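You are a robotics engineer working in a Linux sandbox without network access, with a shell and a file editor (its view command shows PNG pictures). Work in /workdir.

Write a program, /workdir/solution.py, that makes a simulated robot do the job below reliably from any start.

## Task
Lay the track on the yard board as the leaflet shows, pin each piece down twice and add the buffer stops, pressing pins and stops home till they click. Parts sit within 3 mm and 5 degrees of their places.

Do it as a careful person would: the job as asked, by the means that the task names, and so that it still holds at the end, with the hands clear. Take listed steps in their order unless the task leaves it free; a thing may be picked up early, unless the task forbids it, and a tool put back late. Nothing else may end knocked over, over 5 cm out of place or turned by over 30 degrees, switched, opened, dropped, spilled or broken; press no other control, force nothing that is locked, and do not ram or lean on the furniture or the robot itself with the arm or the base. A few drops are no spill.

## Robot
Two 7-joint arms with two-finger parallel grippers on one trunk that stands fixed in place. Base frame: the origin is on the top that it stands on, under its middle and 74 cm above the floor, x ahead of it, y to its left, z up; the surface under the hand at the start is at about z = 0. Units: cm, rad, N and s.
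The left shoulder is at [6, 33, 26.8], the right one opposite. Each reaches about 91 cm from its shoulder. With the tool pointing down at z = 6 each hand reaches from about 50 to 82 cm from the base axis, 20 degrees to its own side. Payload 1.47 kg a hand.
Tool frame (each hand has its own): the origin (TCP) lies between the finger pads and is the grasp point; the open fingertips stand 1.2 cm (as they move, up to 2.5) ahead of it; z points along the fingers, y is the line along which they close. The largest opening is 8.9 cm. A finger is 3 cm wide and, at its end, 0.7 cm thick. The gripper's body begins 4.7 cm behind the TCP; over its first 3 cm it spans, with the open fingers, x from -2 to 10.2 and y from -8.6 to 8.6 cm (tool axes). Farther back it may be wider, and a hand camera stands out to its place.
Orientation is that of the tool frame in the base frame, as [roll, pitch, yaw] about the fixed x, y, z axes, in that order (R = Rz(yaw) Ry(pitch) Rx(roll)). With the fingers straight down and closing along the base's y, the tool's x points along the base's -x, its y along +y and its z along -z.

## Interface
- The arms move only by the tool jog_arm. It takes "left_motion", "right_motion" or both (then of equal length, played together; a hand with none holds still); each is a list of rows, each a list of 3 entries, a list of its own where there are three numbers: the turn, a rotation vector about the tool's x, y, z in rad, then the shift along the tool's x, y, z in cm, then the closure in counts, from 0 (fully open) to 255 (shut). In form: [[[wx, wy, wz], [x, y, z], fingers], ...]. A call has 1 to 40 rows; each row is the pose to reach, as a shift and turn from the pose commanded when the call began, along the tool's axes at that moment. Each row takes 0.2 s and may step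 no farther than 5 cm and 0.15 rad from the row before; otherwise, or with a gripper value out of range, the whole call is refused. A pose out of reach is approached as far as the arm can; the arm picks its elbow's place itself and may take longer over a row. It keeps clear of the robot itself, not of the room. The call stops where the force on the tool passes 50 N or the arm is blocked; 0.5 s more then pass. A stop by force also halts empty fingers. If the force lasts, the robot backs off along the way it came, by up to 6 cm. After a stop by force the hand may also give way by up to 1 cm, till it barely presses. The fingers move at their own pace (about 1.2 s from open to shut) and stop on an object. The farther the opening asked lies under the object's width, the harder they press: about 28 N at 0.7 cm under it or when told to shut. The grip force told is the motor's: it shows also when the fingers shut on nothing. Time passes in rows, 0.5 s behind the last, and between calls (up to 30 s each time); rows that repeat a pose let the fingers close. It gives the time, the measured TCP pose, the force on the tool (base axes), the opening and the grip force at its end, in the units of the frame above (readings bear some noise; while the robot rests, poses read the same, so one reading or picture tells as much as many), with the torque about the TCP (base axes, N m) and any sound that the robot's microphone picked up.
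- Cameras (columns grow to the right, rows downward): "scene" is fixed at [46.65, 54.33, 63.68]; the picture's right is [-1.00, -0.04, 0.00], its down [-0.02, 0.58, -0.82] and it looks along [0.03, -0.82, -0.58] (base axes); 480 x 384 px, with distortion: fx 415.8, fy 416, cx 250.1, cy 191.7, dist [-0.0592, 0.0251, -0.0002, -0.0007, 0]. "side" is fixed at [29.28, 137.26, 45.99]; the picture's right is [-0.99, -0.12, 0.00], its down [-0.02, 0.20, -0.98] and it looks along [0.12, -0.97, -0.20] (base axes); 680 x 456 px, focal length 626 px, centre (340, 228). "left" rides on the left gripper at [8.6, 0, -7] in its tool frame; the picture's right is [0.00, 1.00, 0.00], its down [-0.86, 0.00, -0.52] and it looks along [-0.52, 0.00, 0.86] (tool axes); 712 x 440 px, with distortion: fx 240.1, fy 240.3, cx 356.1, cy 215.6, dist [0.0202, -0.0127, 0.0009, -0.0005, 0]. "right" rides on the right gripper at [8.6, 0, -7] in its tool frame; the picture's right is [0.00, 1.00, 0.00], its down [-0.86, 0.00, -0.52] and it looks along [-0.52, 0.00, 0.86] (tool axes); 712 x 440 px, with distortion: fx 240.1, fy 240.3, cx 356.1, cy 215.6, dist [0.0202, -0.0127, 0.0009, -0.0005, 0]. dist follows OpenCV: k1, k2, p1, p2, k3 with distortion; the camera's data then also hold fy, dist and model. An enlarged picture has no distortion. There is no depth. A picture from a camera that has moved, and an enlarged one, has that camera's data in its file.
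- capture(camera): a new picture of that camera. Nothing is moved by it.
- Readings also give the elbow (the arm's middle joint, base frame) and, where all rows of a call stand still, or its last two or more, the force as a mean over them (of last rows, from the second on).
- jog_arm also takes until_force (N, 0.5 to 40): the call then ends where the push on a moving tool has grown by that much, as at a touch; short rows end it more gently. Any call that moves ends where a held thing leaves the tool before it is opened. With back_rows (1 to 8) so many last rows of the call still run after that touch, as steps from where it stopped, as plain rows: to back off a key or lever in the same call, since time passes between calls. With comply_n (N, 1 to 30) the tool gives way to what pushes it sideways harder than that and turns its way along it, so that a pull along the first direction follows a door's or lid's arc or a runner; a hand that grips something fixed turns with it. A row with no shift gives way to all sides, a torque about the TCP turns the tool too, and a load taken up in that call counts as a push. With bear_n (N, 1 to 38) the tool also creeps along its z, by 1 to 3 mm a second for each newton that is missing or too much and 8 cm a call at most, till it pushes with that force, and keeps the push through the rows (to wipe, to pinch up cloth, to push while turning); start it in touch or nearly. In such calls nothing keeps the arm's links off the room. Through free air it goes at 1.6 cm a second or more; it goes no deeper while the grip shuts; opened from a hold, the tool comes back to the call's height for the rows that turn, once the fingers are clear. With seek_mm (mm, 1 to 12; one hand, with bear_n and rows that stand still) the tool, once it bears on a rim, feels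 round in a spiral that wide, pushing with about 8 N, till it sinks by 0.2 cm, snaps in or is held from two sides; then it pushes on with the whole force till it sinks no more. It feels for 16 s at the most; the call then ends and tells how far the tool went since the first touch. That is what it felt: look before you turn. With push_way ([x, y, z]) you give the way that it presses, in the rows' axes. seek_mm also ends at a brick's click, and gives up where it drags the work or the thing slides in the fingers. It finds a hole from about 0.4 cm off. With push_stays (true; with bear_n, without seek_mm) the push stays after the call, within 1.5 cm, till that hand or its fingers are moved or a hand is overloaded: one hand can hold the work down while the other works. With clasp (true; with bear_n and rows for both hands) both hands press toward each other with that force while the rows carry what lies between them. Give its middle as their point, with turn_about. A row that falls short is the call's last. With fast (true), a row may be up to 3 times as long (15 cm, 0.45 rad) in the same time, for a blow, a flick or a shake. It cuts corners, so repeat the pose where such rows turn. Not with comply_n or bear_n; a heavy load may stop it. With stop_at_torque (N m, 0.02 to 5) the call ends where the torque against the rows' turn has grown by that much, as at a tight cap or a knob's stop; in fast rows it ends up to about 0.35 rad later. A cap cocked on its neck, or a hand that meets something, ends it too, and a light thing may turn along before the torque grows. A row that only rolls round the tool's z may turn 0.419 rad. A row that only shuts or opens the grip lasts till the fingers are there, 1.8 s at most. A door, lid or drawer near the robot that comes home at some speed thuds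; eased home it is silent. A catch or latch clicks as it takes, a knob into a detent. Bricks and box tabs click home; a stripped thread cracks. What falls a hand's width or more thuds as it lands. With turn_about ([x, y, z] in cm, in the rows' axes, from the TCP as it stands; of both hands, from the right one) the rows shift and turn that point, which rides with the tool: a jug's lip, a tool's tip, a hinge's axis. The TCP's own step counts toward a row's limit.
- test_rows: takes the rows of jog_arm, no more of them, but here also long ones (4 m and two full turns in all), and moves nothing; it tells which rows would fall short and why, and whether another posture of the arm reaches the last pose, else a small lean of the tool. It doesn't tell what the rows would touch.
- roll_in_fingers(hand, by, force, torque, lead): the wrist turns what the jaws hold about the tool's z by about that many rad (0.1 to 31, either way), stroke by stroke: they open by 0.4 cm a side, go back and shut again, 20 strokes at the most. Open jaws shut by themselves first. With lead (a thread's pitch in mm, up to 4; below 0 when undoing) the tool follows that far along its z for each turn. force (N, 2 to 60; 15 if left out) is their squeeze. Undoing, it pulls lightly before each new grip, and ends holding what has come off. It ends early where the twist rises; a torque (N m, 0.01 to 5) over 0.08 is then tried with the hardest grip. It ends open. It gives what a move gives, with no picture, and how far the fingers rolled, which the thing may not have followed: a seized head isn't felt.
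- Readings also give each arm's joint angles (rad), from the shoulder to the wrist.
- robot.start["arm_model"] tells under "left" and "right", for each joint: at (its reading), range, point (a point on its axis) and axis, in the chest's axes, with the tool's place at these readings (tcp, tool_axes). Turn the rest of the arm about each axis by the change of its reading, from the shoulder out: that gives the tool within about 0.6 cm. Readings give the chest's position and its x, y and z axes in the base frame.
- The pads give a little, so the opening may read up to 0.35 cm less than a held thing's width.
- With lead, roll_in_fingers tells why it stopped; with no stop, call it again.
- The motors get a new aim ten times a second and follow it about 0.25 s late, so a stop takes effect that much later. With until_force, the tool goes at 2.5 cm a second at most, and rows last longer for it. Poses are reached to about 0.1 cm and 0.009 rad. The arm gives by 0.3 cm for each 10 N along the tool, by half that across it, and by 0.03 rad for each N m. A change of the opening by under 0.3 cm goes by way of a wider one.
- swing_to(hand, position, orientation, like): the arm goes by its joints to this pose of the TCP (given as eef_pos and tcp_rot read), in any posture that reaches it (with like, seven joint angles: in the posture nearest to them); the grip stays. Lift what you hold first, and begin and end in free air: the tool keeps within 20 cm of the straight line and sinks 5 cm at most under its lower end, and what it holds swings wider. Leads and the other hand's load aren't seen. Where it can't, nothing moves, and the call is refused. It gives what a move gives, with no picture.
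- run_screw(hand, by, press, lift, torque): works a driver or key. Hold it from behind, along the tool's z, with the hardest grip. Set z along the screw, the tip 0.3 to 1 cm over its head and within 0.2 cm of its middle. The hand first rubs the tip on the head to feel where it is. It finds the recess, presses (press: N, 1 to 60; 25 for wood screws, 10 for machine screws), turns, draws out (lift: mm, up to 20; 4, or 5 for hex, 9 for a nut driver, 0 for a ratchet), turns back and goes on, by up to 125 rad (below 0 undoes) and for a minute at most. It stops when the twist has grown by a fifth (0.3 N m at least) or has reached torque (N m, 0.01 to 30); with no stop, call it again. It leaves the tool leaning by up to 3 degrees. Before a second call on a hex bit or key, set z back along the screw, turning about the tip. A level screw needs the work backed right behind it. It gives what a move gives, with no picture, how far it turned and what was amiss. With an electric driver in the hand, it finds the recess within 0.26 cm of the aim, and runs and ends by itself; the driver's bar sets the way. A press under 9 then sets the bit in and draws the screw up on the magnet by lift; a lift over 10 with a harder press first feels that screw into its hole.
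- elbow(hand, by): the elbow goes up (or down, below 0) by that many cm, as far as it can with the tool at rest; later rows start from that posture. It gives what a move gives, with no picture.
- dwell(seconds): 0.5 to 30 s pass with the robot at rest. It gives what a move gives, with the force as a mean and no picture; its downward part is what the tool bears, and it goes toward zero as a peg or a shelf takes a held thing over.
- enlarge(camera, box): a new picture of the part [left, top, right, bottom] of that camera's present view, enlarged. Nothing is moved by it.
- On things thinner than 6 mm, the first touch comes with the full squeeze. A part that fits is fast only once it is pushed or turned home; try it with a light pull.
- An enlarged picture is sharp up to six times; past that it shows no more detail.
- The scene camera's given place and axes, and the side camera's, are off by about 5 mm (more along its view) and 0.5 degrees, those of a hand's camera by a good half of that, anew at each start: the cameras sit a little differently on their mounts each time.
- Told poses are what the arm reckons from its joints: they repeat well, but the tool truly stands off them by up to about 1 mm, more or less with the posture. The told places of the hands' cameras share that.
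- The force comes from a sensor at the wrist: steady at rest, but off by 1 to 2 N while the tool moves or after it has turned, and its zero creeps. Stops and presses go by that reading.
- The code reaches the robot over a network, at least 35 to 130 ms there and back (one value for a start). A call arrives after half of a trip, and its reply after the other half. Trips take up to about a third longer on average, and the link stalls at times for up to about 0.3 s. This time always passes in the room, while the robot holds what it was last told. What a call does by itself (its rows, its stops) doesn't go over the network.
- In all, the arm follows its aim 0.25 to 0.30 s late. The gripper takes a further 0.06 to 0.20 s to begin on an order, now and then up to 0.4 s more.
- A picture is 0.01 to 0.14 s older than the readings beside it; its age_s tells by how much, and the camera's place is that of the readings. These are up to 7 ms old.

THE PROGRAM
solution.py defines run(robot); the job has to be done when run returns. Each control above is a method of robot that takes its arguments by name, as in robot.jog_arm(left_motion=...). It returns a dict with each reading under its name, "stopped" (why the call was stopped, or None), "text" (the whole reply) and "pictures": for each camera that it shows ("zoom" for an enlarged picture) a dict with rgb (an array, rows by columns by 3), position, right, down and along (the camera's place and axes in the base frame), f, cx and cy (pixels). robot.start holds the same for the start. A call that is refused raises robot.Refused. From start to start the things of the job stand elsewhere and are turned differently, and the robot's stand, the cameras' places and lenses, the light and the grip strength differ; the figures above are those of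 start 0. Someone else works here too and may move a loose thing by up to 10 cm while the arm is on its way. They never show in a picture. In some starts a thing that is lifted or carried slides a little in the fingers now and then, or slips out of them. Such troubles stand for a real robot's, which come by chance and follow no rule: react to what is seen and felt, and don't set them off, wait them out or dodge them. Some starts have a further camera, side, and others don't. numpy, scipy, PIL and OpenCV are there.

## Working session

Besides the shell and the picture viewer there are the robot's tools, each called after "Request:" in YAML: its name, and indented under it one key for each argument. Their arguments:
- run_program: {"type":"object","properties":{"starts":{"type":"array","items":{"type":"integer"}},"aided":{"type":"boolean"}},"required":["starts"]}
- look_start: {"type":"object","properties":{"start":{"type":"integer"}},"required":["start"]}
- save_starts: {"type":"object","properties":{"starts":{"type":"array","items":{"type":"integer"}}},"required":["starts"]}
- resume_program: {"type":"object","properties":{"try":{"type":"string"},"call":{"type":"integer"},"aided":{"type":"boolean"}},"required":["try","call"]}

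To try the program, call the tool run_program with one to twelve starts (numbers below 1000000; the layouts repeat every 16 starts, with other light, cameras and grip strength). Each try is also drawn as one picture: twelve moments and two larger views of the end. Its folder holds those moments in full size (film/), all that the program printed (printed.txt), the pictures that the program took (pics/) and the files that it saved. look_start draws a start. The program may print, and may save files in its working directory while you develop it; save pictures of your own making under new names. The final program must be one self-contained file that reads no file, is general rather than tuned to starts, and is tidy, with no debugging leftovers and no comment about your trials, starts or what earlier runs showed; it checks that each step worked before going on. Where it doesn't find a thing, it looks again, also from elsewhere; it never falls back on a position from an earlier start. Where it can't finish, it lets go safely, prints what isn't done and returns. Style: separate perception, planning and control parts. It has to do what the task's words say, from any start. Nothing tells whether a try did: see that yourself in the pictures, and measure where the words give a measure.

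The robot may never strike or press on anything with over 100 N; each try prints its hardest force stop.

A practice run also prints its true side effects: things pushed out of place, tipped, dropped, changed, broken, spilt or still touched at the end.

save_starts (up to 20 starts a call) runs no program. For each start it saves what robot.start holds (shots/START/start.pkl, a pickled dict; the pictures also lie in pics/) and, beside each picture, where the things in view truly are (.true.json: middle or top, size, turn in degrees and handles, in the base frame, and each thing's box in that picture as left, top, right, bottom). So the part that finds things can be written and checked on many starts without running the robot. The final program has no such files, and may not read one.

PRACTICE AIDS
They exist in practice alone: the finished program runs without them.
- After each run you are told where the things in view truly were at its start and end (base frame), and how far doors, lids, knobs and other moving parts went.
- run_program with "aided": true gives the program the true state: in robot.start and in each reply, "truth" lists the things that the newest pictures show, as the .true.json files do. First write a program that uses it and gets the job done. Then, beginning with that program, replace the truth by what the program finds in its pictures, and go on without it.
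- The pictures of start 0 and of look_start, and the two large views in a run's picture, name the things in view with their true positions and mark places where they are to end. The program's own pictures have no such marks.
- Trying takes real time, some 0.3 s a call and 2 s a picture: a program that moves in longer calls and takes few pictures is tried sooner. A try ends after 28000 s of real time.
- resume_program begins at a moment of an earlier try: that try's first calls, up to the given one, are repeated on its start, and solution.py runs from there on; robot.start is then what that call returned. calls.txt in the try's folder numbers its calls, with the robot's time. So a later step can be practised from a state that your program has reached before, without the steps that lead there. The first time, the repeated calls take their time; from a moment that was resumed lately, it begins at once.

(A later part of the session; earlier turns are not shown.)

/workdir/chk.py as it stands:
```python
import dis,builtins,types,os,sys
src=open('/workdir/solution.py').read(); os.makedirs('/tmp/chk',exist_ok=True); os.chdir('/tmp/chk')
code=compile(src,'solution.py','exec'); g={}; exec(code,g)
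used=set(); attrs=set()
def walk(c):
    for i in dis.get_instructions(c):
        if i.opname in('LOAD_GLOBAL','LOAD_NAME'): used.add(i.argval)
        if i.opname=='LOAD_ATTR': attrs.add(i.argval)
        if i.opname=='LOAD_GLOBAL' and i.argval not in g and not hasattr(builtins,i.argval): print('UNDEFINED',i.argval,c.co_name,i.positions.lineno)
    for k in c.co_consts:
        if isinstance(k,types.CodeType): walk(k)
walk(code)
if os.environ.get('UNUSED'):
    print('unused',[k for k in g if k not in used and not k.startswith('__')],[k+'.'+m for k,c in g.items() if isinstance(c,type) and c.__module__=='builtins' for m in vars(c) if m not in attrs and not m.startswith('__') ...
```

```bash
cd /workdir && ls -la . src exp && wc -l src/* && cat build.sh && cat src/a_geom.py src/b_parts.py
```

```text
.:
total 124
drwxr-xr-x  9 agent agent  4096 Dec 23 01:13 .
drwxr-xr-x 22 root  root   4096 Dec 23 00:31 ..
-rw-r--r--  1 agent agent    69 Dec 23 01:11 build.sh
-rw-r--r--  1 agent agent   880 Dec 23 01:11 chk.py
drwxr-xr-x  2 agent agent  4096 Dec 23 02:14 exp
-rw-r--r--  1 agent agent  4153 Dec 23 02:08 lib.py
-rw-r--r--  1 agent agent   432 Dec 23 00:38 mont.py
drwxr-xr-x  2 agent agent  4096 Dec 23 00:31 pics
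drwxr-xr-x 43 agent agent  4096 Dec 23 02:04 runs
-rw-r--r--  1 agent agent   416 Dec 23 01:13 sh.py
drwxr-xr-x 43 agent agent  4096 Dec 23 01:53 shots
-rwxr-xr-x  1 agent agent    34 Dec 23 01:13 show
-rw-r--r--  1 agent agent 51977 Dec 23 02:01 solution.py
drwxr-xr-x  2 agent agent  4096 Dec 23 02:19 src
drwxr-xr-x  3 agent agent  4096 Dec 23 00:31 start0
-rw-r--r--  1 agent agent   890 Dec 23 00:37 tr.py
-rw-r--r--  1 agent agent  2011 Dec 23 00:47 util.py
drwxr-xr-x  2 agent agent  4096 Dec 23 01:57 v

exp:
total 116
drwxr-xr-x 2 agent agent 4096 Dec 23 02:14 .
drwxr-xr-x 9 agent agent 4096 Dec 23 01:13 ..
-rw-r--r-- 1 agent agent 1712 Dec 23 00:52 ba.py
-rw-r--r-- 1 agent agent 2415 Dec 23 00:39 base.py
-rw-r--r-- 1 agent agent 3155 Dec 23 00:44 base2.py
-rw-r--r-- 1 agent agent 2516 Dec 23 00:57 cal.py
-rw-r--r-- 1 agent agent  315 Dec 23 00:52 corr.pkl
-rw-r--r-- 1 agent agent 2343 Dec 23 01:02 dbg.py
-rw-r--r-- 1 agent agent 1006 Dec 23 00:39 e1.py
-rw-r--r-- 1 agent agent 2316 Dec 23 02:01 e10.py
-rw-r--r-- 1 agent agent  875 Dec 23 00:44 e2.py
-rw-r--r-- 1 agent agent  787 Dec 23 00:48 e3.py
-rw-r--r-- 1 agent agent 1228 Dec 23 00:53 e4.py
-rw-r--r-- 1 agent agent 2855 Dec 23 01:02 e5.py
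-rw-r--r-- 1 agent agent 2219 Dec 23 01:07 e6.py
-rw-r--r-- 1 agent agent 1839 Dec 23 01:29 e7.py
-rw-r--r-- 1 agent agent 1584 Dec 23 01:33 e8.py
-rw-r--r-- 1 agent agent  727 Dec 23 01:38 e9.py
-rw-r--r-- 1 agent agent 4147 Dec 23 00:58 mounts.pkl
-rw-r--r-- 1 agent agent  330 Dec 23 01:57 ov.py
-rw-r--r-- 1 agent agent  825 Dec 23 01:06 pf.py
-rw-r--r-- 1 agent agent 4090 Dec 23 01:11 s12.py
-rw-r--r-- 1 agent agent  256 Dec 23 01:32 stop.npy
-rw-r--r-- 1 agent agent  311 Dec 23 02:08 t1.py
-rw-r--r-- 1 agent agent 1728 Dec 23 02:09 t2.py
-rw-r--r-- 1 agent agent  767 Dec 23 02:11 t3.py
-rw-r--r-- 1 agent agent 1466 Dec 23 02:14 t4.py
-rw-r--r-- 1 agent agent  696 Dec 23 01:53 tb.py

src:
total 112
drwxr-xr-x 2 agent agent  4096 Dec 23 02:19 .
drwxr-xr-x 9 agent agent  4096 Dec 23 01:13 ..
-rw-r--r-- 1 agent agent  3588 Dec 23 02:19 a_geom.py
-rw-r--r-- 1 agent agent  5660 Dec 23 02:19 b_parts.py
-rw-r--r-- 1 agent agent  3231 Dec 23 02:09 c0_view.py
-rw-r--r-- 1 agent agent  7427 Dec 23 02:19 c1_calib.py
-rw-r--r-- 1 agent agent 12272 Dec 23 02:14 c2_red.py
-rw-r--r-- 1 agent agent  4704 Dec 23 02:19 c3_track.py
-rw-r--r-- 1 agent agent  4752 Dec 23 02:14 c4_board.py
-rw-r--r-- 1 agent agent  5645 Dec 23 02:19 c5_scene.py
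-rw-r--r-- 1 agent agent  4205 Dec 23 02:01 d0_kin.py
-rw-r--r-- 1 agent agent  9523 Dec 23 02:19 d1_plan.py
-rw-r--r-- 1 agent agent 12180 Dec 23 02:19 d2_grasp.py
-rw-r--r-- 1 agent agent  9078 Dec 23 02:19 e0_hand.py
  141 src/a_geom.py
  123 src/b_parts.py
   70 src/c0_view.py
  143 src/c1_calib.py
  247 src/c2_red.py
  100 src/c3_track.py
   96 src/c4_board.py
  109 src/c5_scene.py
   84 src/d0_kin.py
  174 src/d1_plan.py
  228 src/d2_grasp.py
  196 src/e0_hand.py
 1711 total
cat src/*.py exp/dbg.py "$@" > solution.py; python3 - < chk.py; date
"""Lay the yard's track as the leaflet shows, pin it down and add the buffer stops.

Units are cm, rad and N. Poses are 4 x 4 matrices, in the base frame unless a name says otherwise.
The file has five parts: geometry, perception, planning, control and the job itself.
"""
import collections
import itertools

import cv2
import numpy as np
from scipy import ndimage
from scipy.optimize import least_squares
from scipy.spatial.transform import Rotation

# ======================================================================================
# Geometry
# ======================================================================================

DEG = np.pi / 180
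EX, EY, EZ = np.eye(3)


def unit(v):
    v = np.asarray(v, float)
    return v / np.maximum(np.linalg.norm(v, axis=-1, keepdims=True), 1e-12)


def norm(v):
    return np.linalg.norm(v, axis=-1)


def rot(vector):
    return Rotation.from_rotvec(vector).as_matrix()


def rotvec(matrix):
    return Rotation.from_matrix(matrix).as_rotvec()


def pose(position=(0, 0, 0), axes=None):
    T = np.eye(4)
    T[:3, 3] = position
    if axes is not None:
        T[:3, :3] = axes
    return T


def turn(vector):
    return pose(axes=rot(vector))


def nudge(six):
    """The pose of a shift (first three numbers) and a rotation vector (last three)."""
    return pose(six[:3], rot(six[3:6]))


def flat_pose(x, y, z, yaw):
    return pose((x, y, z), rot(yaw * EZ))


def inv(T):
    return pose(-T[:3, :3].T @ T[:3, 3], T[:3, :3].T)


def apply(T, points):
    return np.asarray(points, float) @ T[:3, :3].T + T[:3, 3]


def raised(T, height):
    return pose(height * EZ) @ T


def backed(T, distance):
    return T @ pose(-distance * EZ)


def heading(angle):
    return np.array([np.cos(angle), np.sin(angle), 0.0])


def compass(count):
    return np.arange(count) * 2 * np.pi / count


def bearing(v):
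    return float(np.arctan2(v[1], v[0]))


def angle_between(a, b):
    return float(np.arccos(np.clip(unit(a) @ unit(b), -1, 1)))


def axes_from(z, x):
    """Axes with the given z, and x as near to the given one as can be."""
    z = unit(z)
    y = unit(np.cross(z, x))
    return np.column_stack([np.cross(y, z), y, z])


def pointing_down(yaw, tilt=0.0):
    """Tool axes with the camera's side toward yaw and the fingers tilted toward that side."""
    return axes_from(-EZ, heading(yaw)) @ rot(tilt * EY)


def pose_gap(A, B):
    """Distance and angle between two poses."""
    return float(norm(A[:3, 3] - B[:3, 3])), float(norm(rotvec(A[:3, :3].T @ B[:3, :3])))


def corners(low, high):
    return np.where([(i, j, k) for i in (0, 1) for j in (0, 1) for k in (0, 1)], high, low).astype(float)


class Box:
    """A solid block, given by its lowest and highest corner in some frame."""

    def __init__(self, frame, low, high):
        low, high = np.array(low, float), np.array(high, float)
        self.frame = frame @ pose((low + high) / 2)
        self.half = (high - low) / 2

    def corners(self):
        return apply(self.frame, corners(-self.half, self.half))

    def distance(self, points):
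        """Distance from the surface, below zero inside."""
        out = np.abs((points - self.frame[:3, 3]) @ self.frame[:3, :3]) - self.half
        return norm(np.maximum(out, 0)) + np.minimum(out.max(axis=-1), 0)


def distance_to(boxes, points):
    nearest = np.full(np.shape(points)[:-1], 1e3)
    for box in boxes:
        nearest = np.minimum(nearest, box.distance(points))
    return nearest


class Trouble(Exception):
    """A step did not work out; the job looks again and has another go."""


# ======================================================================================
# The shapes of the gripper and of the kit
# ======================================================================================

FULL_OPENING, FINGER_HALF = 8.9, 1.6
CAMERA_PLACE = np.array([8.6, 0, -7])


def fingertip(opening):
    """How far the fingertips stand ahead of the TCP; the fingers swing on 5.5 cm links."""
    return float(np.sqrt(5.5 ** 2 - (opening / 2 - 0.9) ** 2) - 3.0)


# The board's frame lies on the table under its middle, x toward the buffer stops.
BOARD_TOP = 2.1
BOARD_HALF = np.array([28.5, 8.0])
CURVE_RADIUS, CURVE_ANGLE = 43.8, 22.5 * DEG
PIECE_LENGTH = CURVE_RADIUS * np.sin(CURVE_ANGLE)
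ROAD_OFFSET = CURVE_RADIUS * (1 - np.cos(CURVE_ANGLE))
TRACK_START = -26.2
TRACK_WIDTH, TRACK_HEIGHT, RING_HEIGHT = 3.3, 1.1, 0.85
RING_SHARES = np.array([2.5, 14.5]) / 17
SOCKETS = np.array([[26.2, ROAD_OFFSET, BOARD_TOP], [26.2, -ROAD_OFFSET, BOARD_TOP]])


def road(bend, shares, offset=0.0):
    """Points beside the middle line of a road that starts along x and bends left (1), right (-1) or not."""
    shares = np.asarray(shares, float)
    if not bend:
        return np.stack([PIECE_LENGTH * shares, offset + 0 * shares, 0 * shares], axis=-1)
    angle, radius = CURVE_ANGLE * shares, CURVE_RADIUS - bend * offset
    return np.stack([radius * np.sin(angle), bend * (CURVE_RADIUS - radius * np.cos(angle)), 0 * angle], axis=-1)


# A piece's frame lies on its underside where its roads start; the rings sit on the first road.
ROADS = {"straight": (0,), "curve": (-1,), "point": (0, 1)}


def rings_of(kind):
    return road(ROADS[kind][0], RING_SHARES) + RING_HEIGHT * EZ


LAYOUT = [("point", flat_pose(TRACK_START, -ROAD_OFFSET, BOARD_TOP, 0)),
          ("straight", flat_pose(TRACK_START + PIECE_LENGTH, -ROAD_OFFSET, BOARD_TOP, 0)),
          ("straight", flat_pose(TRACK_START + 2 * PIECE_LENGTH, -ROAD_OFFSET, BOARD_TOP, 0)),
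          ("curve", flat_pose(TRACK_START + PIECE_LENGTH, 0, BOARD_TOP, CURVE_ANGLE)),
          ("straight", flat_pose(TRACK_START + 2 * PIECE_LENGTH, ROAD_OFFSET, BOARD_TOP, 0))]
HOLES = np.vstack([apply(place, rings_of(kind) * (1, 1, 0)) for kind, place in LAYOUT])


# A pin's frame lies in the middle of its head, z toward the needle. Profiles are (z, radius).
HEAD_HALF, HEAD_RADIUS, NEEDLE_END = 0.85, 0.6, 2.35
HEAD_GRIP = 0.48  # how far down the head the fingertips may reach without meeting the rails
HEAD_PROFILES = [[(-0.85, 0.54), (-0.81, 0.595), (-0.62, 0.595), (-0.51, 0.43)], [(-0.7, 0.43), (0.7, 0.43)],
                 [(0.49, 0.43), (0.67, 0.595), (0.82, 0.595), (0.85, 0.54)]]


def turned_solid(profile):
    return np.array([radius * heading(angle) + z * EZ for z, radius in profile for angle in compass(28)])


HEAD_SOLIDS = [turned_solid(profile) for profile in HEAD_PROFILES]
HEAD_FACE = turned_solid([(HEAD_HALF, 0.54)])


def pin_pose(centre, axis):
    return pose(centre, axes_from(axis, EZ if abs(unit(axis)[2]) < 0.9 else EX))


# A buffer stop's frame lies under its peg, x away from the red beam.
PEG_LENGTH, STOP_WIDTH = 0.6, 3.2
BEAM_MIDDLE = np.array([-1.275, 0, 2.6])
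BEAM = BEAM_MIDDLE + corners((-0.25, -1.6, -0.25), (0.25, 1.6, 0.25))
STOP_BODY = corners((-1.15, -1.57, PEG_LENGTH), (1.15, 1.57, 2.33))
STOP_BALLAST = np.array([(-0.7, -1.41, 2.35), (0.98, -1.41, 2.35), (0.98, 1.41, 2.35), (-0.7, 1.41, 2.35)])

# The frame of the tray with the cork block lies on the table under the block's middle.
TRAY_TOP, BATTEN_TOP, CORK_TOP = 0.6, 1.3, 2.4
CORK_HALF = np.array([8.8, 3.3])
CORK_HOLES = np.array([(x, y, CORK_TOP) for x in np.arange(-2, 3) * 3.7 for y in (-1.8, 1.8)])
TRAY_BLOCKS = ([((-29.0, -10.2, 0), (10.0, 3.8, TRAY_TOP)), ((*-CORK_HALF, 0), (*CORK_HALF, CORK_TOP))]
               + [((x - 0.3, -8.9, 0), (x + 0.3, -5.8, 1.2)) for x in (-4.8, -3.1, 3.2, 4.9)]
               + [((x - 0.4, -8.2, 0), (x + 0.4, 1.8, BATTEN_TOP)) for x in (-25.3, -14.25)])


def road_blocks(bend):
    middles = road(bend, np.arange(1, 8, 2) / 8)
    half = np.array([PIECE_LENGTH / 8 + 0.1 * abs(bend), TRACK_WIDTH / 2, 0])
    return [Box(flat_pose(*middle, bend * CURVE_ANGLE * (2 * k + 1) / 8), -half, half + TRACK_HEIGHT * EZ)
            for k, middle in enumerate(middles)]


BLOCKS = {kind: [box for bend in bends for box in road_blocks(bend)] for kind, bends in ROADS.items()}
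BLOCKS["pin"] = [Box(pose(), (-HEAD_RADIUS, -HEAD_RADIUS, -HEAD_HALF), (HEAD_RADIUS, HEAD_RADIUS, HEAD_HALF)),
                 Box(pose(), (-0.1, -0.1, HEAD_HALF), (0.1, 0.1, NEEDLE_END))]
BLOCKS["stop"] = [Box(pose(), (-1.5, -1.6, PEG_LENGTH), (1.2, 1.6, 2.85)), Box(pose(), (-0.5, -0.7, 0), (0.5, 0.7, 0.6))]
MIDDLES = {"pin": np.zeros(3), "stop": 2 * EZ, **{kind: rings_of(kind).mean(axis=0) for kind in ROADS}}


class Part:
    """A track piece, a pin or a stop, with its pose."""

    def __init__(self, kind, frame):
        self.kind, self.frame = kind, frame
        self.middle = apply(frame, MIDDLES[kind])

    def moved(self, change):
        return Part(self.kind, change @ self.frame)

    def boxes(self):
        return [Box(self.frame @ box.frame, -box.half, box.half) for box in BLOCKS[self.kind]]

    def corners(self):
        return np.vstack([box.corners() for box in self.boxes()])


# The leaflet's steps in their order, each as the part in its place on the board.
PIECES = [Part(kind, place) for kind, place in LAYOUT]
PINS = [Part("pin", pin_pose(hole + (RING_HEIGHT + HEAD_HALF) * EZ, -EZ)) for hole in HOLES]
STOPS = [Part("stop", pose(socket - PEG_LENGTH * EZ)) for socket in SOCKETS]
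STEPS = PIECES[:1] + PINS[:2] + PIECES[1:] + PINS[2:] + STOPS
```

```bash
cd /workdir && cat src/c0_view.py src/c1_calib.py src/c5_scene.py
```

```text
# ======================================================================================
# Perception
# ======================================================================================

class View:
    """A picture together with its camera."""

    def __init__(self, picture, tool=None, mount=None, opening=None):
        self.rgb = np.asarray(picture["rgb"], np.float32)
        self.height, self.width = self.rgb.shape[:2]
        axes = np.column_stack([picture["right"], picture["down"], picture["along"]])
        self.frame = pose(picture["position"], Rotation.from_matrix(axes).as_matrix())
        if tool is not None:
            self.frame = tool @ mount
        self.focal = np.array([picture["f"], picture.get("fy", picture["f"])])
        self.centre = np.array([picture["cx"], picture["cy"]]) - 0.5
        self.dist = np.array(picture.get("dist", np.zeros(5)), float)
        self.tool, self.opening = tool, opening
        self.gray = self.rgb.mean(axis=2)

    @property
    def eye(self):
        return self.frame[:3, 3]

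    def project(self, points, frame=None):
        local = apply(inv(self.frame if frame is None else frame), points)
        depth = np.maximum(local[..., 2], 1e-3)
        x, y = local[..., 0] / depth, local[..., 1] / depth
        if self.dist.any():
            k1, k2, p1, p2, _ = self.dist
            x, y = np.clip(x, -5, 5), np.clip(y, -5, 5)
            r2 = np.minimum(x * x + y * y, 3.5)
            gain = 1 + k1 * r2 + k2 * r2 * r2
            x, y = (x * gain + 2 * p1 * x * y + p2 * (r2 + 2 * x * x),
                    y * gain + 2 * p2 * x * y + p1 * (r2 + 2 * y * y))
        return np.stack([x, y], axis=-1) * self.focal + self.centre

    def rays(self, pixels):
        flat = (np.asarray(pixels, float).reshape(-1, 1, 2) - self.centre) / self.focal
        if self.dist.any() and len(flat):
            flat = cv2.undistortPoints(flat, np.eye(3), self.dist)
        rays = unit(np.column_stack([flat[:, 0], np.ones(len(flat))])) @ self.frame[:3, :3].T
        return rays.reshape(np.shape(pixels)[:-1] + (3,))

    def on_level(self, pixels, z):
        """Where the rays of these pixels meet the level z."""
        rays = self.rays(pixels)
        return self.eye + rays * ((z - self.eye[2]) / np.minimum(rays[..., 2:], -1e-3))

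    def scale(self, point):
        """Pixels per cm at that point."""
        return self.focal[0] / max((point - self.eye) @ self.frame[:3, 2], 1.0)

    def holds(self, pixels, border=0):
        x, y = pixels[..., 0], pixels[..., 1]
        return (x >= border) & (x <= self.width - 1 - border) & (y >= border) & (y <= self.height - 1 - border)


def sample(image, pixels):
    return ndimage.map_coordinates(image, [pixels[..., 1], pixels[..., 0]], order=1, mode="nearest")


def triangulate(views, pixels):
    """The point where the rays of one pixel from each view meet, and by how much they miss it."""
    rays = np.array([view.rays(pixel) for view, pixel in zip(views, pixels)])
    across = np.eye(3) - np.einsum("ni,nj->nij", rays, rays)
    point = np.linalg.lstsq(across.sum(axis=0), sum(a @ view.eye for a, view in zip(across, views)), rcond=None)[0]
    return point, norm(across[0] @ (point - views[0].eye))


def finger_outlines(opening):
    """Corner points of the blocks that make up the fingers and the gripper's body, in the tool frame."""
    half, tip = opening / 2, fingertip(opening)
    blocks = [((-1.7, half - 0.03, tip - 3.9), (1.7, half + 0.8, tip + 0.05)),
              ((-1.1, half, tip - 4), (1.1, half + 1.45, tip - 1)),
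              ((-1.6, half, -8), (1.6, half + 2.2, tip - 3.6)),
              ((-1.2, half + 1, -8), (1.2, half + 6.5, tip - 4.8))]
    outlines = [corners(low, high) * (1, side, 1) for low, high in blocks for side in (-1, 1)]
    return outlines + [corners((-3.3, -9, -8), (3.3, 9, -4.5))]


def hidden_by_fingers(view):
    """The pixels that the camera's own gripper covers."""
    mask = np.zeros((view.height, view.width), np.uint8)
    if view.tool is not None:
        for block in finger_outlines(view.opening):
            pixels = np.round(view.project(apply(view.tool, block))).astype(np.int32)
            cv2.fillConvexPoly(mask, cv2.convexHull(pixels), 1)
    return mask.astype(bool)


def in_sight(view, points, border=6):
    pixels = view.project(points)
    covered = ndimage.maximum_filter(hidden_by_fingers(view), 2 * border + 1)
    return view.holds(pixels, border) & (sample(covered.astype(np.float32), pixels) < 0.5)


def rising_edges(image, pixels, normals, reach):
    """Along each normal, where the image rises most (in pixels from the given one), and by how much."""
    steps = np.arange(-reach - 3, reach + 3.01, 0.5)
    profile = sample(image, pixels[:, None] + steps[:, None] * normals[:, None])
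    slope = ndimage.gaussian_filter1d(profile, 2.0, axis=1, order=1)
    best = 6 + slope[:, 6:-6].argmax(axis=1)
    before, peak, after = (slope[np.arange(len(best)), best + k] for k in (-1, 0, 1))
    bend = np.minimum(before - 2 * peak + after, -1e-9)
    return steps[best] + 0.5 * np.clip(0.5 * (before - after) / bend, -1, 1), 6 * peak


def image_normals(view, points, tangents, outward, frame=None):
    """Pixels of points on edges, and the edges' outward normals in the picture."""
    pixels = view.project(points, frame)
    along = unit(view.project(points + 0.05 * tangents, frame) - pixels)
    normals = along[:, ::-1] * (1, -1)
    away = view.project(points + 0.05 * outward, frame) - pixels
    return pixels, normals * np.sign(np.sum(normals * away, axis=1, keepdims=True))


# Edges of a finger that show against the background: both ends, from the pad's face and the tip, and the way out.
FINGER_EDGES = np.array([[(-1.1, 0.005, 0.015), (0.9, 0.005, 0.015), (0, -1, 0)],
                         [(-1.565, 0.005, -0.6), (-1.565, 0.005, -2.8), (0, -1, 0)],
                         [(1.52, 0.71, -0.5), (1.52, 0.71, -1.4), (0, 1, 0)],
                         [(1.5, 0.3, -0.07), (1.5, 0.6, -0.07), (0, 0, 1)]])


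def finger_edges(opening):
    """Points on those edges of both fingers, with tangents and ways out, in the tool frame."""
    parts = []
    for first, last, outward in FINGER_EDGES:
        points = np.linspace(first, last, 8) + (0, 0.5065 * opening, fingertip(opening) - 0.004 * opening)
        part = np.array([points, np.tile(unit(last - first), (8, 1)), np.tile(outward, (8, 1))])
        parts += [part, part * (1, -1, 1)]
    return np.concatenate(parts, axis=1)


def match_fingers(view, mount, reach):
    """Points on the fingers' edges (tool frame), the pixels where they show and the normals there."""
    points, tangents, outward = finger_edges(view.opening)
    pixels, normals = image_normals(view, points, tangents, outward, mount)
    shade = np.sqrt(ndimage.gaussian_filter(view.gray, 0.7))
    offsets, rises = rising_edges(shade, pixels, normals, reach)
    good = view.holds(pixels, reach + 3) & (rises > 0.8)
    return points[good], (pixels + offsets[:, None] * normals)[good], normals[good]


def finger_misfit(views, matches, mount):
    """How far the fingers' edges show from where this mount puts them, in cm."""
    return np.concatenate([np.sum((view.project(points, mount) - pixels) * normals, axis=1) * 12 / view.focal[0]
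                           for view, (points, pixels, normals) in zip(views, matches)])


MOUNT_SPREAD = np.array([0.3, 0.3, 0.3, 0.15 * DEG, 0.15 * DEG, 0.15 * DEG])


def mount_from_fingers(views, told):
    """The camera's true place on the hand, from pictures of the fingers; the first shows them nearly shut."""
    view = views[0]
    pixels, normals = image_normals(view, *finger_edges(view.opening), told)
    shade = np.sqrt(ndimage.gaussian_filter(view.gray, 2))
    scale = view.focal[0] / 12
    shifts = np.stack(np.meshgrid(*[np.arange(-0.8, 0.8, 0.02) * scale] * 2), axis=-1).reshape(-1, 1, 2)
    contrast = sample(shade, pixels + 4 * normals + shifts) - 1.5 * sample(shade, pixels - 4 * normals + shifts)
    change = np.zeros(6)
    change[:2] = -shifts[contrast.mean(axis=1).argmax(), 0] / scale
    for reach in (14, 6, 3):
        matches = [match_fingers(view, told @ nudge(change), reach) for view in views]
        change = least_squares(lambda x: np.r_[finger_misfit(views, matches, told @ nudge(x)) / 0.02, x / MOUNT_SPREAD],
                               change, loss="cauchy" if reach < 14 else "soft_l1", f_scale=1.5).x
    misfit = np.abs(finger_misfit(views, matches, told @ nudge(change)))
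    if np.sum(misfit < 0.025) < 42 * len(views):
        raise Trouble("the fingers do not show clearly")
    return told @ nudge(change)


def patch(view, image, centre, radius, cell):
    """The image as seen from straight above on the level of centre, and the cells' places."""
    steps = np.arange(-round(radius / cell), round(radius / cell) + 1) * cell
    places = centre + np.stack([*np.meshgrid(steps, steps), np.zeros((len(steps),) * 2)], axis=-1)
    return sample(image, view.project(places)), places


def peak_place(score, places):
    """Where the score is highest, to a part of a cell, and its value there."""
    i, j = np.unravel_index(score[1:-1, 1:-1].argmax(), score[1:-1, 1:-1].shape)
    around = score[i:i + 3, j:j + 3]
    place = places[i + 1, j + 1].copy()
    for line, step in ((around[:, 1], places[1, 0] - places[0, 0]), (around[1], places[0, 1] - places[0, 0])):
        place += step * np.clip(0.5 * (line[0] - line[2]) / min(line[0] - 2 * line[1] + line[2], -1e-9), -1, 1)
    return place, float(around[1, 1])


def find_hole(view, guess, reach):
    """The small dark hole near the guess, on its level, or None."""
    cell = 0.03
    gray, places = patch(view, view.gray, guess, reach + 0.4, cell)
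    gray = ndimage.gaussian_filter(gray, 0.06 / cell)
    rim = np.abs(np.hypot(*np.mgrid[-11:12, -11:12]) - 10.5) < 0.6
    darkness = 1 - gray / np.maximum(ndimage.minimum_filter(gray, footprint=rim), 1)
    darkness[norm(places - guess) > reach] = -1
    place, depth = peak_place(darkness, places)
    if depth < 0.15:
        return None
    return peak_place(np.where(norm(places - place) < 0.15, -gray, -255), places)[0]


def find_socket(view, guess, reach):
    """The middle of the dark socket near the guess, on its level, or None."""
    cell = 0.03
    gray, places = patch(view, view.gray, guess, reach + 1.2, cell)
    labels = ndimage.label(ndimage.gaussian_filter(gray, 1.5) < 0.68 * np.median(gray))[0]
    inside = labels == np.bincount(labels[norm(places - guess) < 0.5], minlength=2)[1:].argmax() + 1
    return places[inside].mean(axis=0) if 0.8 < inside.sum() * cell ** 2 < 2.4 else None


def shows(view, part, least=0.5):
    """Whether the view shows the part in that pose."""
    if part.kind in ROADS:
        rings = apply(part.frame, rings_of(part.kind))
        return all(find_ring(view, ring, 0.45) is not None for ring in rings[in_sight(view, rings, 12)])
    shape = silhouette(view, HEAD_SOLIDS if part.kind == "pin" else [BEAM[1::2]], part.frame) & ~hidden_by_fingers(view)
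    return np.sum(shape & red_mask(view)) >= least * shape.sum()


def pin_slide(view, pin):
    """How far the lower rim of a pin between the fingers shows from where it should, in cm."""
    toward_eye = unit(np.cross(np.cross(pin[:3, 2], view.eye - pin[:3, 3]), pin[:3, 2]))
    rim = apply(pin, 0.82 * EZ) + HEAD_RADIUS * toward_eye
    sideways = np.cross(pin[:3, 2], toward_eye)
    steps = np.arange(-60, 121) * 0.01
    line = rim + np.outer(steps, np.cross(unit(view.eye - rim), sideways))
    pixels = view.project(line + np.linspace(-0.2, 0.2, 9)[:, None, None] * sideways)
    red = sample(np.float32(red_mask(view)), pixels).mean(axis=0) > 0.4
    return steps[np.cumsum(red - 0.4).argmax()]


def settled(part):
    """The part set level on the nearest of the kit's surfaces, if it was seen nearly so."""
    def nearest(height, levels, within):
        level = min(levels, key=lambda level: abs(level - height))
        return level if abs(level - height) < within else height

    frame, levels = part.frame.copy(), (0, TRAY_TOP, BOARD_TOP, CORK_TOP)
    if part.kind == "pin":
        if abs(frame[2, 2]) < 0.1:
            frame = pin_pose(frame[:3, 3], frame[:3, 2] * (1, 1, 0))
            frame[2, 3] = nearest(frame[2, 3] - HEAD_RADIUS, levels, 0.25) + HEAD_RADIUS
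        elif abs(frame[2, 2]) > np.cos(4 * DEG):
            frame = pin_pose(frame[:3, 3], frame[2, 2] * EZ)
    elif frame[2, 2] > np.cos(1.5 * DEG):
        height = nearest(part.middle[2] - MIDDLES[part.kind][2], (0, TRAY_TOP, BATTEN_TOP, BOARD_TOP), 0.3)
        frame = flat_pose(*frame[:2, 3], height, bearing(frame[:3, 0]))
    return Part(part.kind, frame)


class Scene:
    """What is known of the things on the table."""

    def __init__(self, board, bench):
        self.board, self.bench, self.tray = board, bench, None
        self.loose, self.doubts = [], []
        self.done, self.measured = [], {}

    def goal(self, step):
        """The part of that step in its place: as measured from close by, or else by the board's pose."""
        return step.moved(self.measured.get(step, self.board))

    def fixtures(self):
        boxes = [Box(self.board, (*-BOARD_HALF, 0), (*BOARD_HALF, BOARD_TOP))]
        return boxes + [Box(self.tray, low, high) for low, high in TRAY_BLOCKS if self.tray is not None]

    def boxes(self, without=None):
        parts = [part for part in self.loose if part is not without] + [self.goal(step) for step in self.done]
        return self.fixtures() + [box for part in parts for box in part.boxes()]

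    def is_pinned(self, piece):
        first = 2 * PIECES.index(piece)
        return any(pin in self.done for pin in PINS[first:first + 2])

    def in_cork(self, pin):
        return self.tray is not None and norm(apply(self.tray, CORK_HOLES + EZ) - pin.middle).min() < 0.9

    def needle_sorted(self, part):
        """An upright pin points down only over a hole, and no needle reaches under the table."""
        if part.kind != "pin":
            return part
        if abs(part.frame[2, 2]) > 0.9:
            over_hole = self.in_cork(part) or norm((apply(self.board, HOLES) - part.middle)[:, :2]).min() < 0.7
            wrong = over_hole == (part.frame[2, 2] > 0)
        else:
            wrong = apply(part.frame, NEEDLE_END * EZ)[2] < -0.4
        return Part("pin", pin_pose(part.middle, -part.frame[:3, 2])) if wrong else part

    def update(self, views, centre, radius):
        """Take in what two views show round that centre, and return the loose parts seen there."""
        def covered(part):
            size = {"pin": 1.1, "stop": 2.0}.get(part.kind, 0.8)
            middles = apply(part.frame, rings_of(part.kind)) if part.kind in ROADS else [part.middle]
            points = np.array([middle + size * heading(angle) for middle in middles for angle in compass(6)])
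            return (norm(part.middle - centre) < 1.25 * radius and (part.kind not in ROADS or radius > 8)
                    and all(in_sight(view, points, 2).all() for view in views))

        def among(part, others):
            return any(other.kind == part.kind and norm(other.middle - part.middle) < 1 for other in others)

        seen, doubts = find_red_parts(views, centre)
        if radius > 8:
            seen += find_pieces(views, centre, radius + 8)
        if radius > 12:
            tray = find_cork(views, centre, radius, self.bench)
            self.tray = self.tray if tray is None else tray
        for step in list(self.done):
            goal = self.goal(step)
            if covered(goal) and not (step in PIECES and self.is_pinned(step)) and not any(shows(view, goal) for view in views):
                self.done.remove(step)
        fitted = [self.goal(step) for step in self.done]
        seen = [settled(self.needle_sorted(part)) for part in seen if covered(part) and not among(part, fitted)]
        self.loose = [part for part in self.loose if not covered(part) and not among(part, seen)] + seen
        self.doubts = [point for point in self.doubts if norm(point - centre) > 0.8 * radius]
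        self.doubts += [point for point in doubts if covered(Part("pin", pose(point)))
                        and all(norm(point - part.middle) > 1.6 for part in fitted)]
        return seen
```

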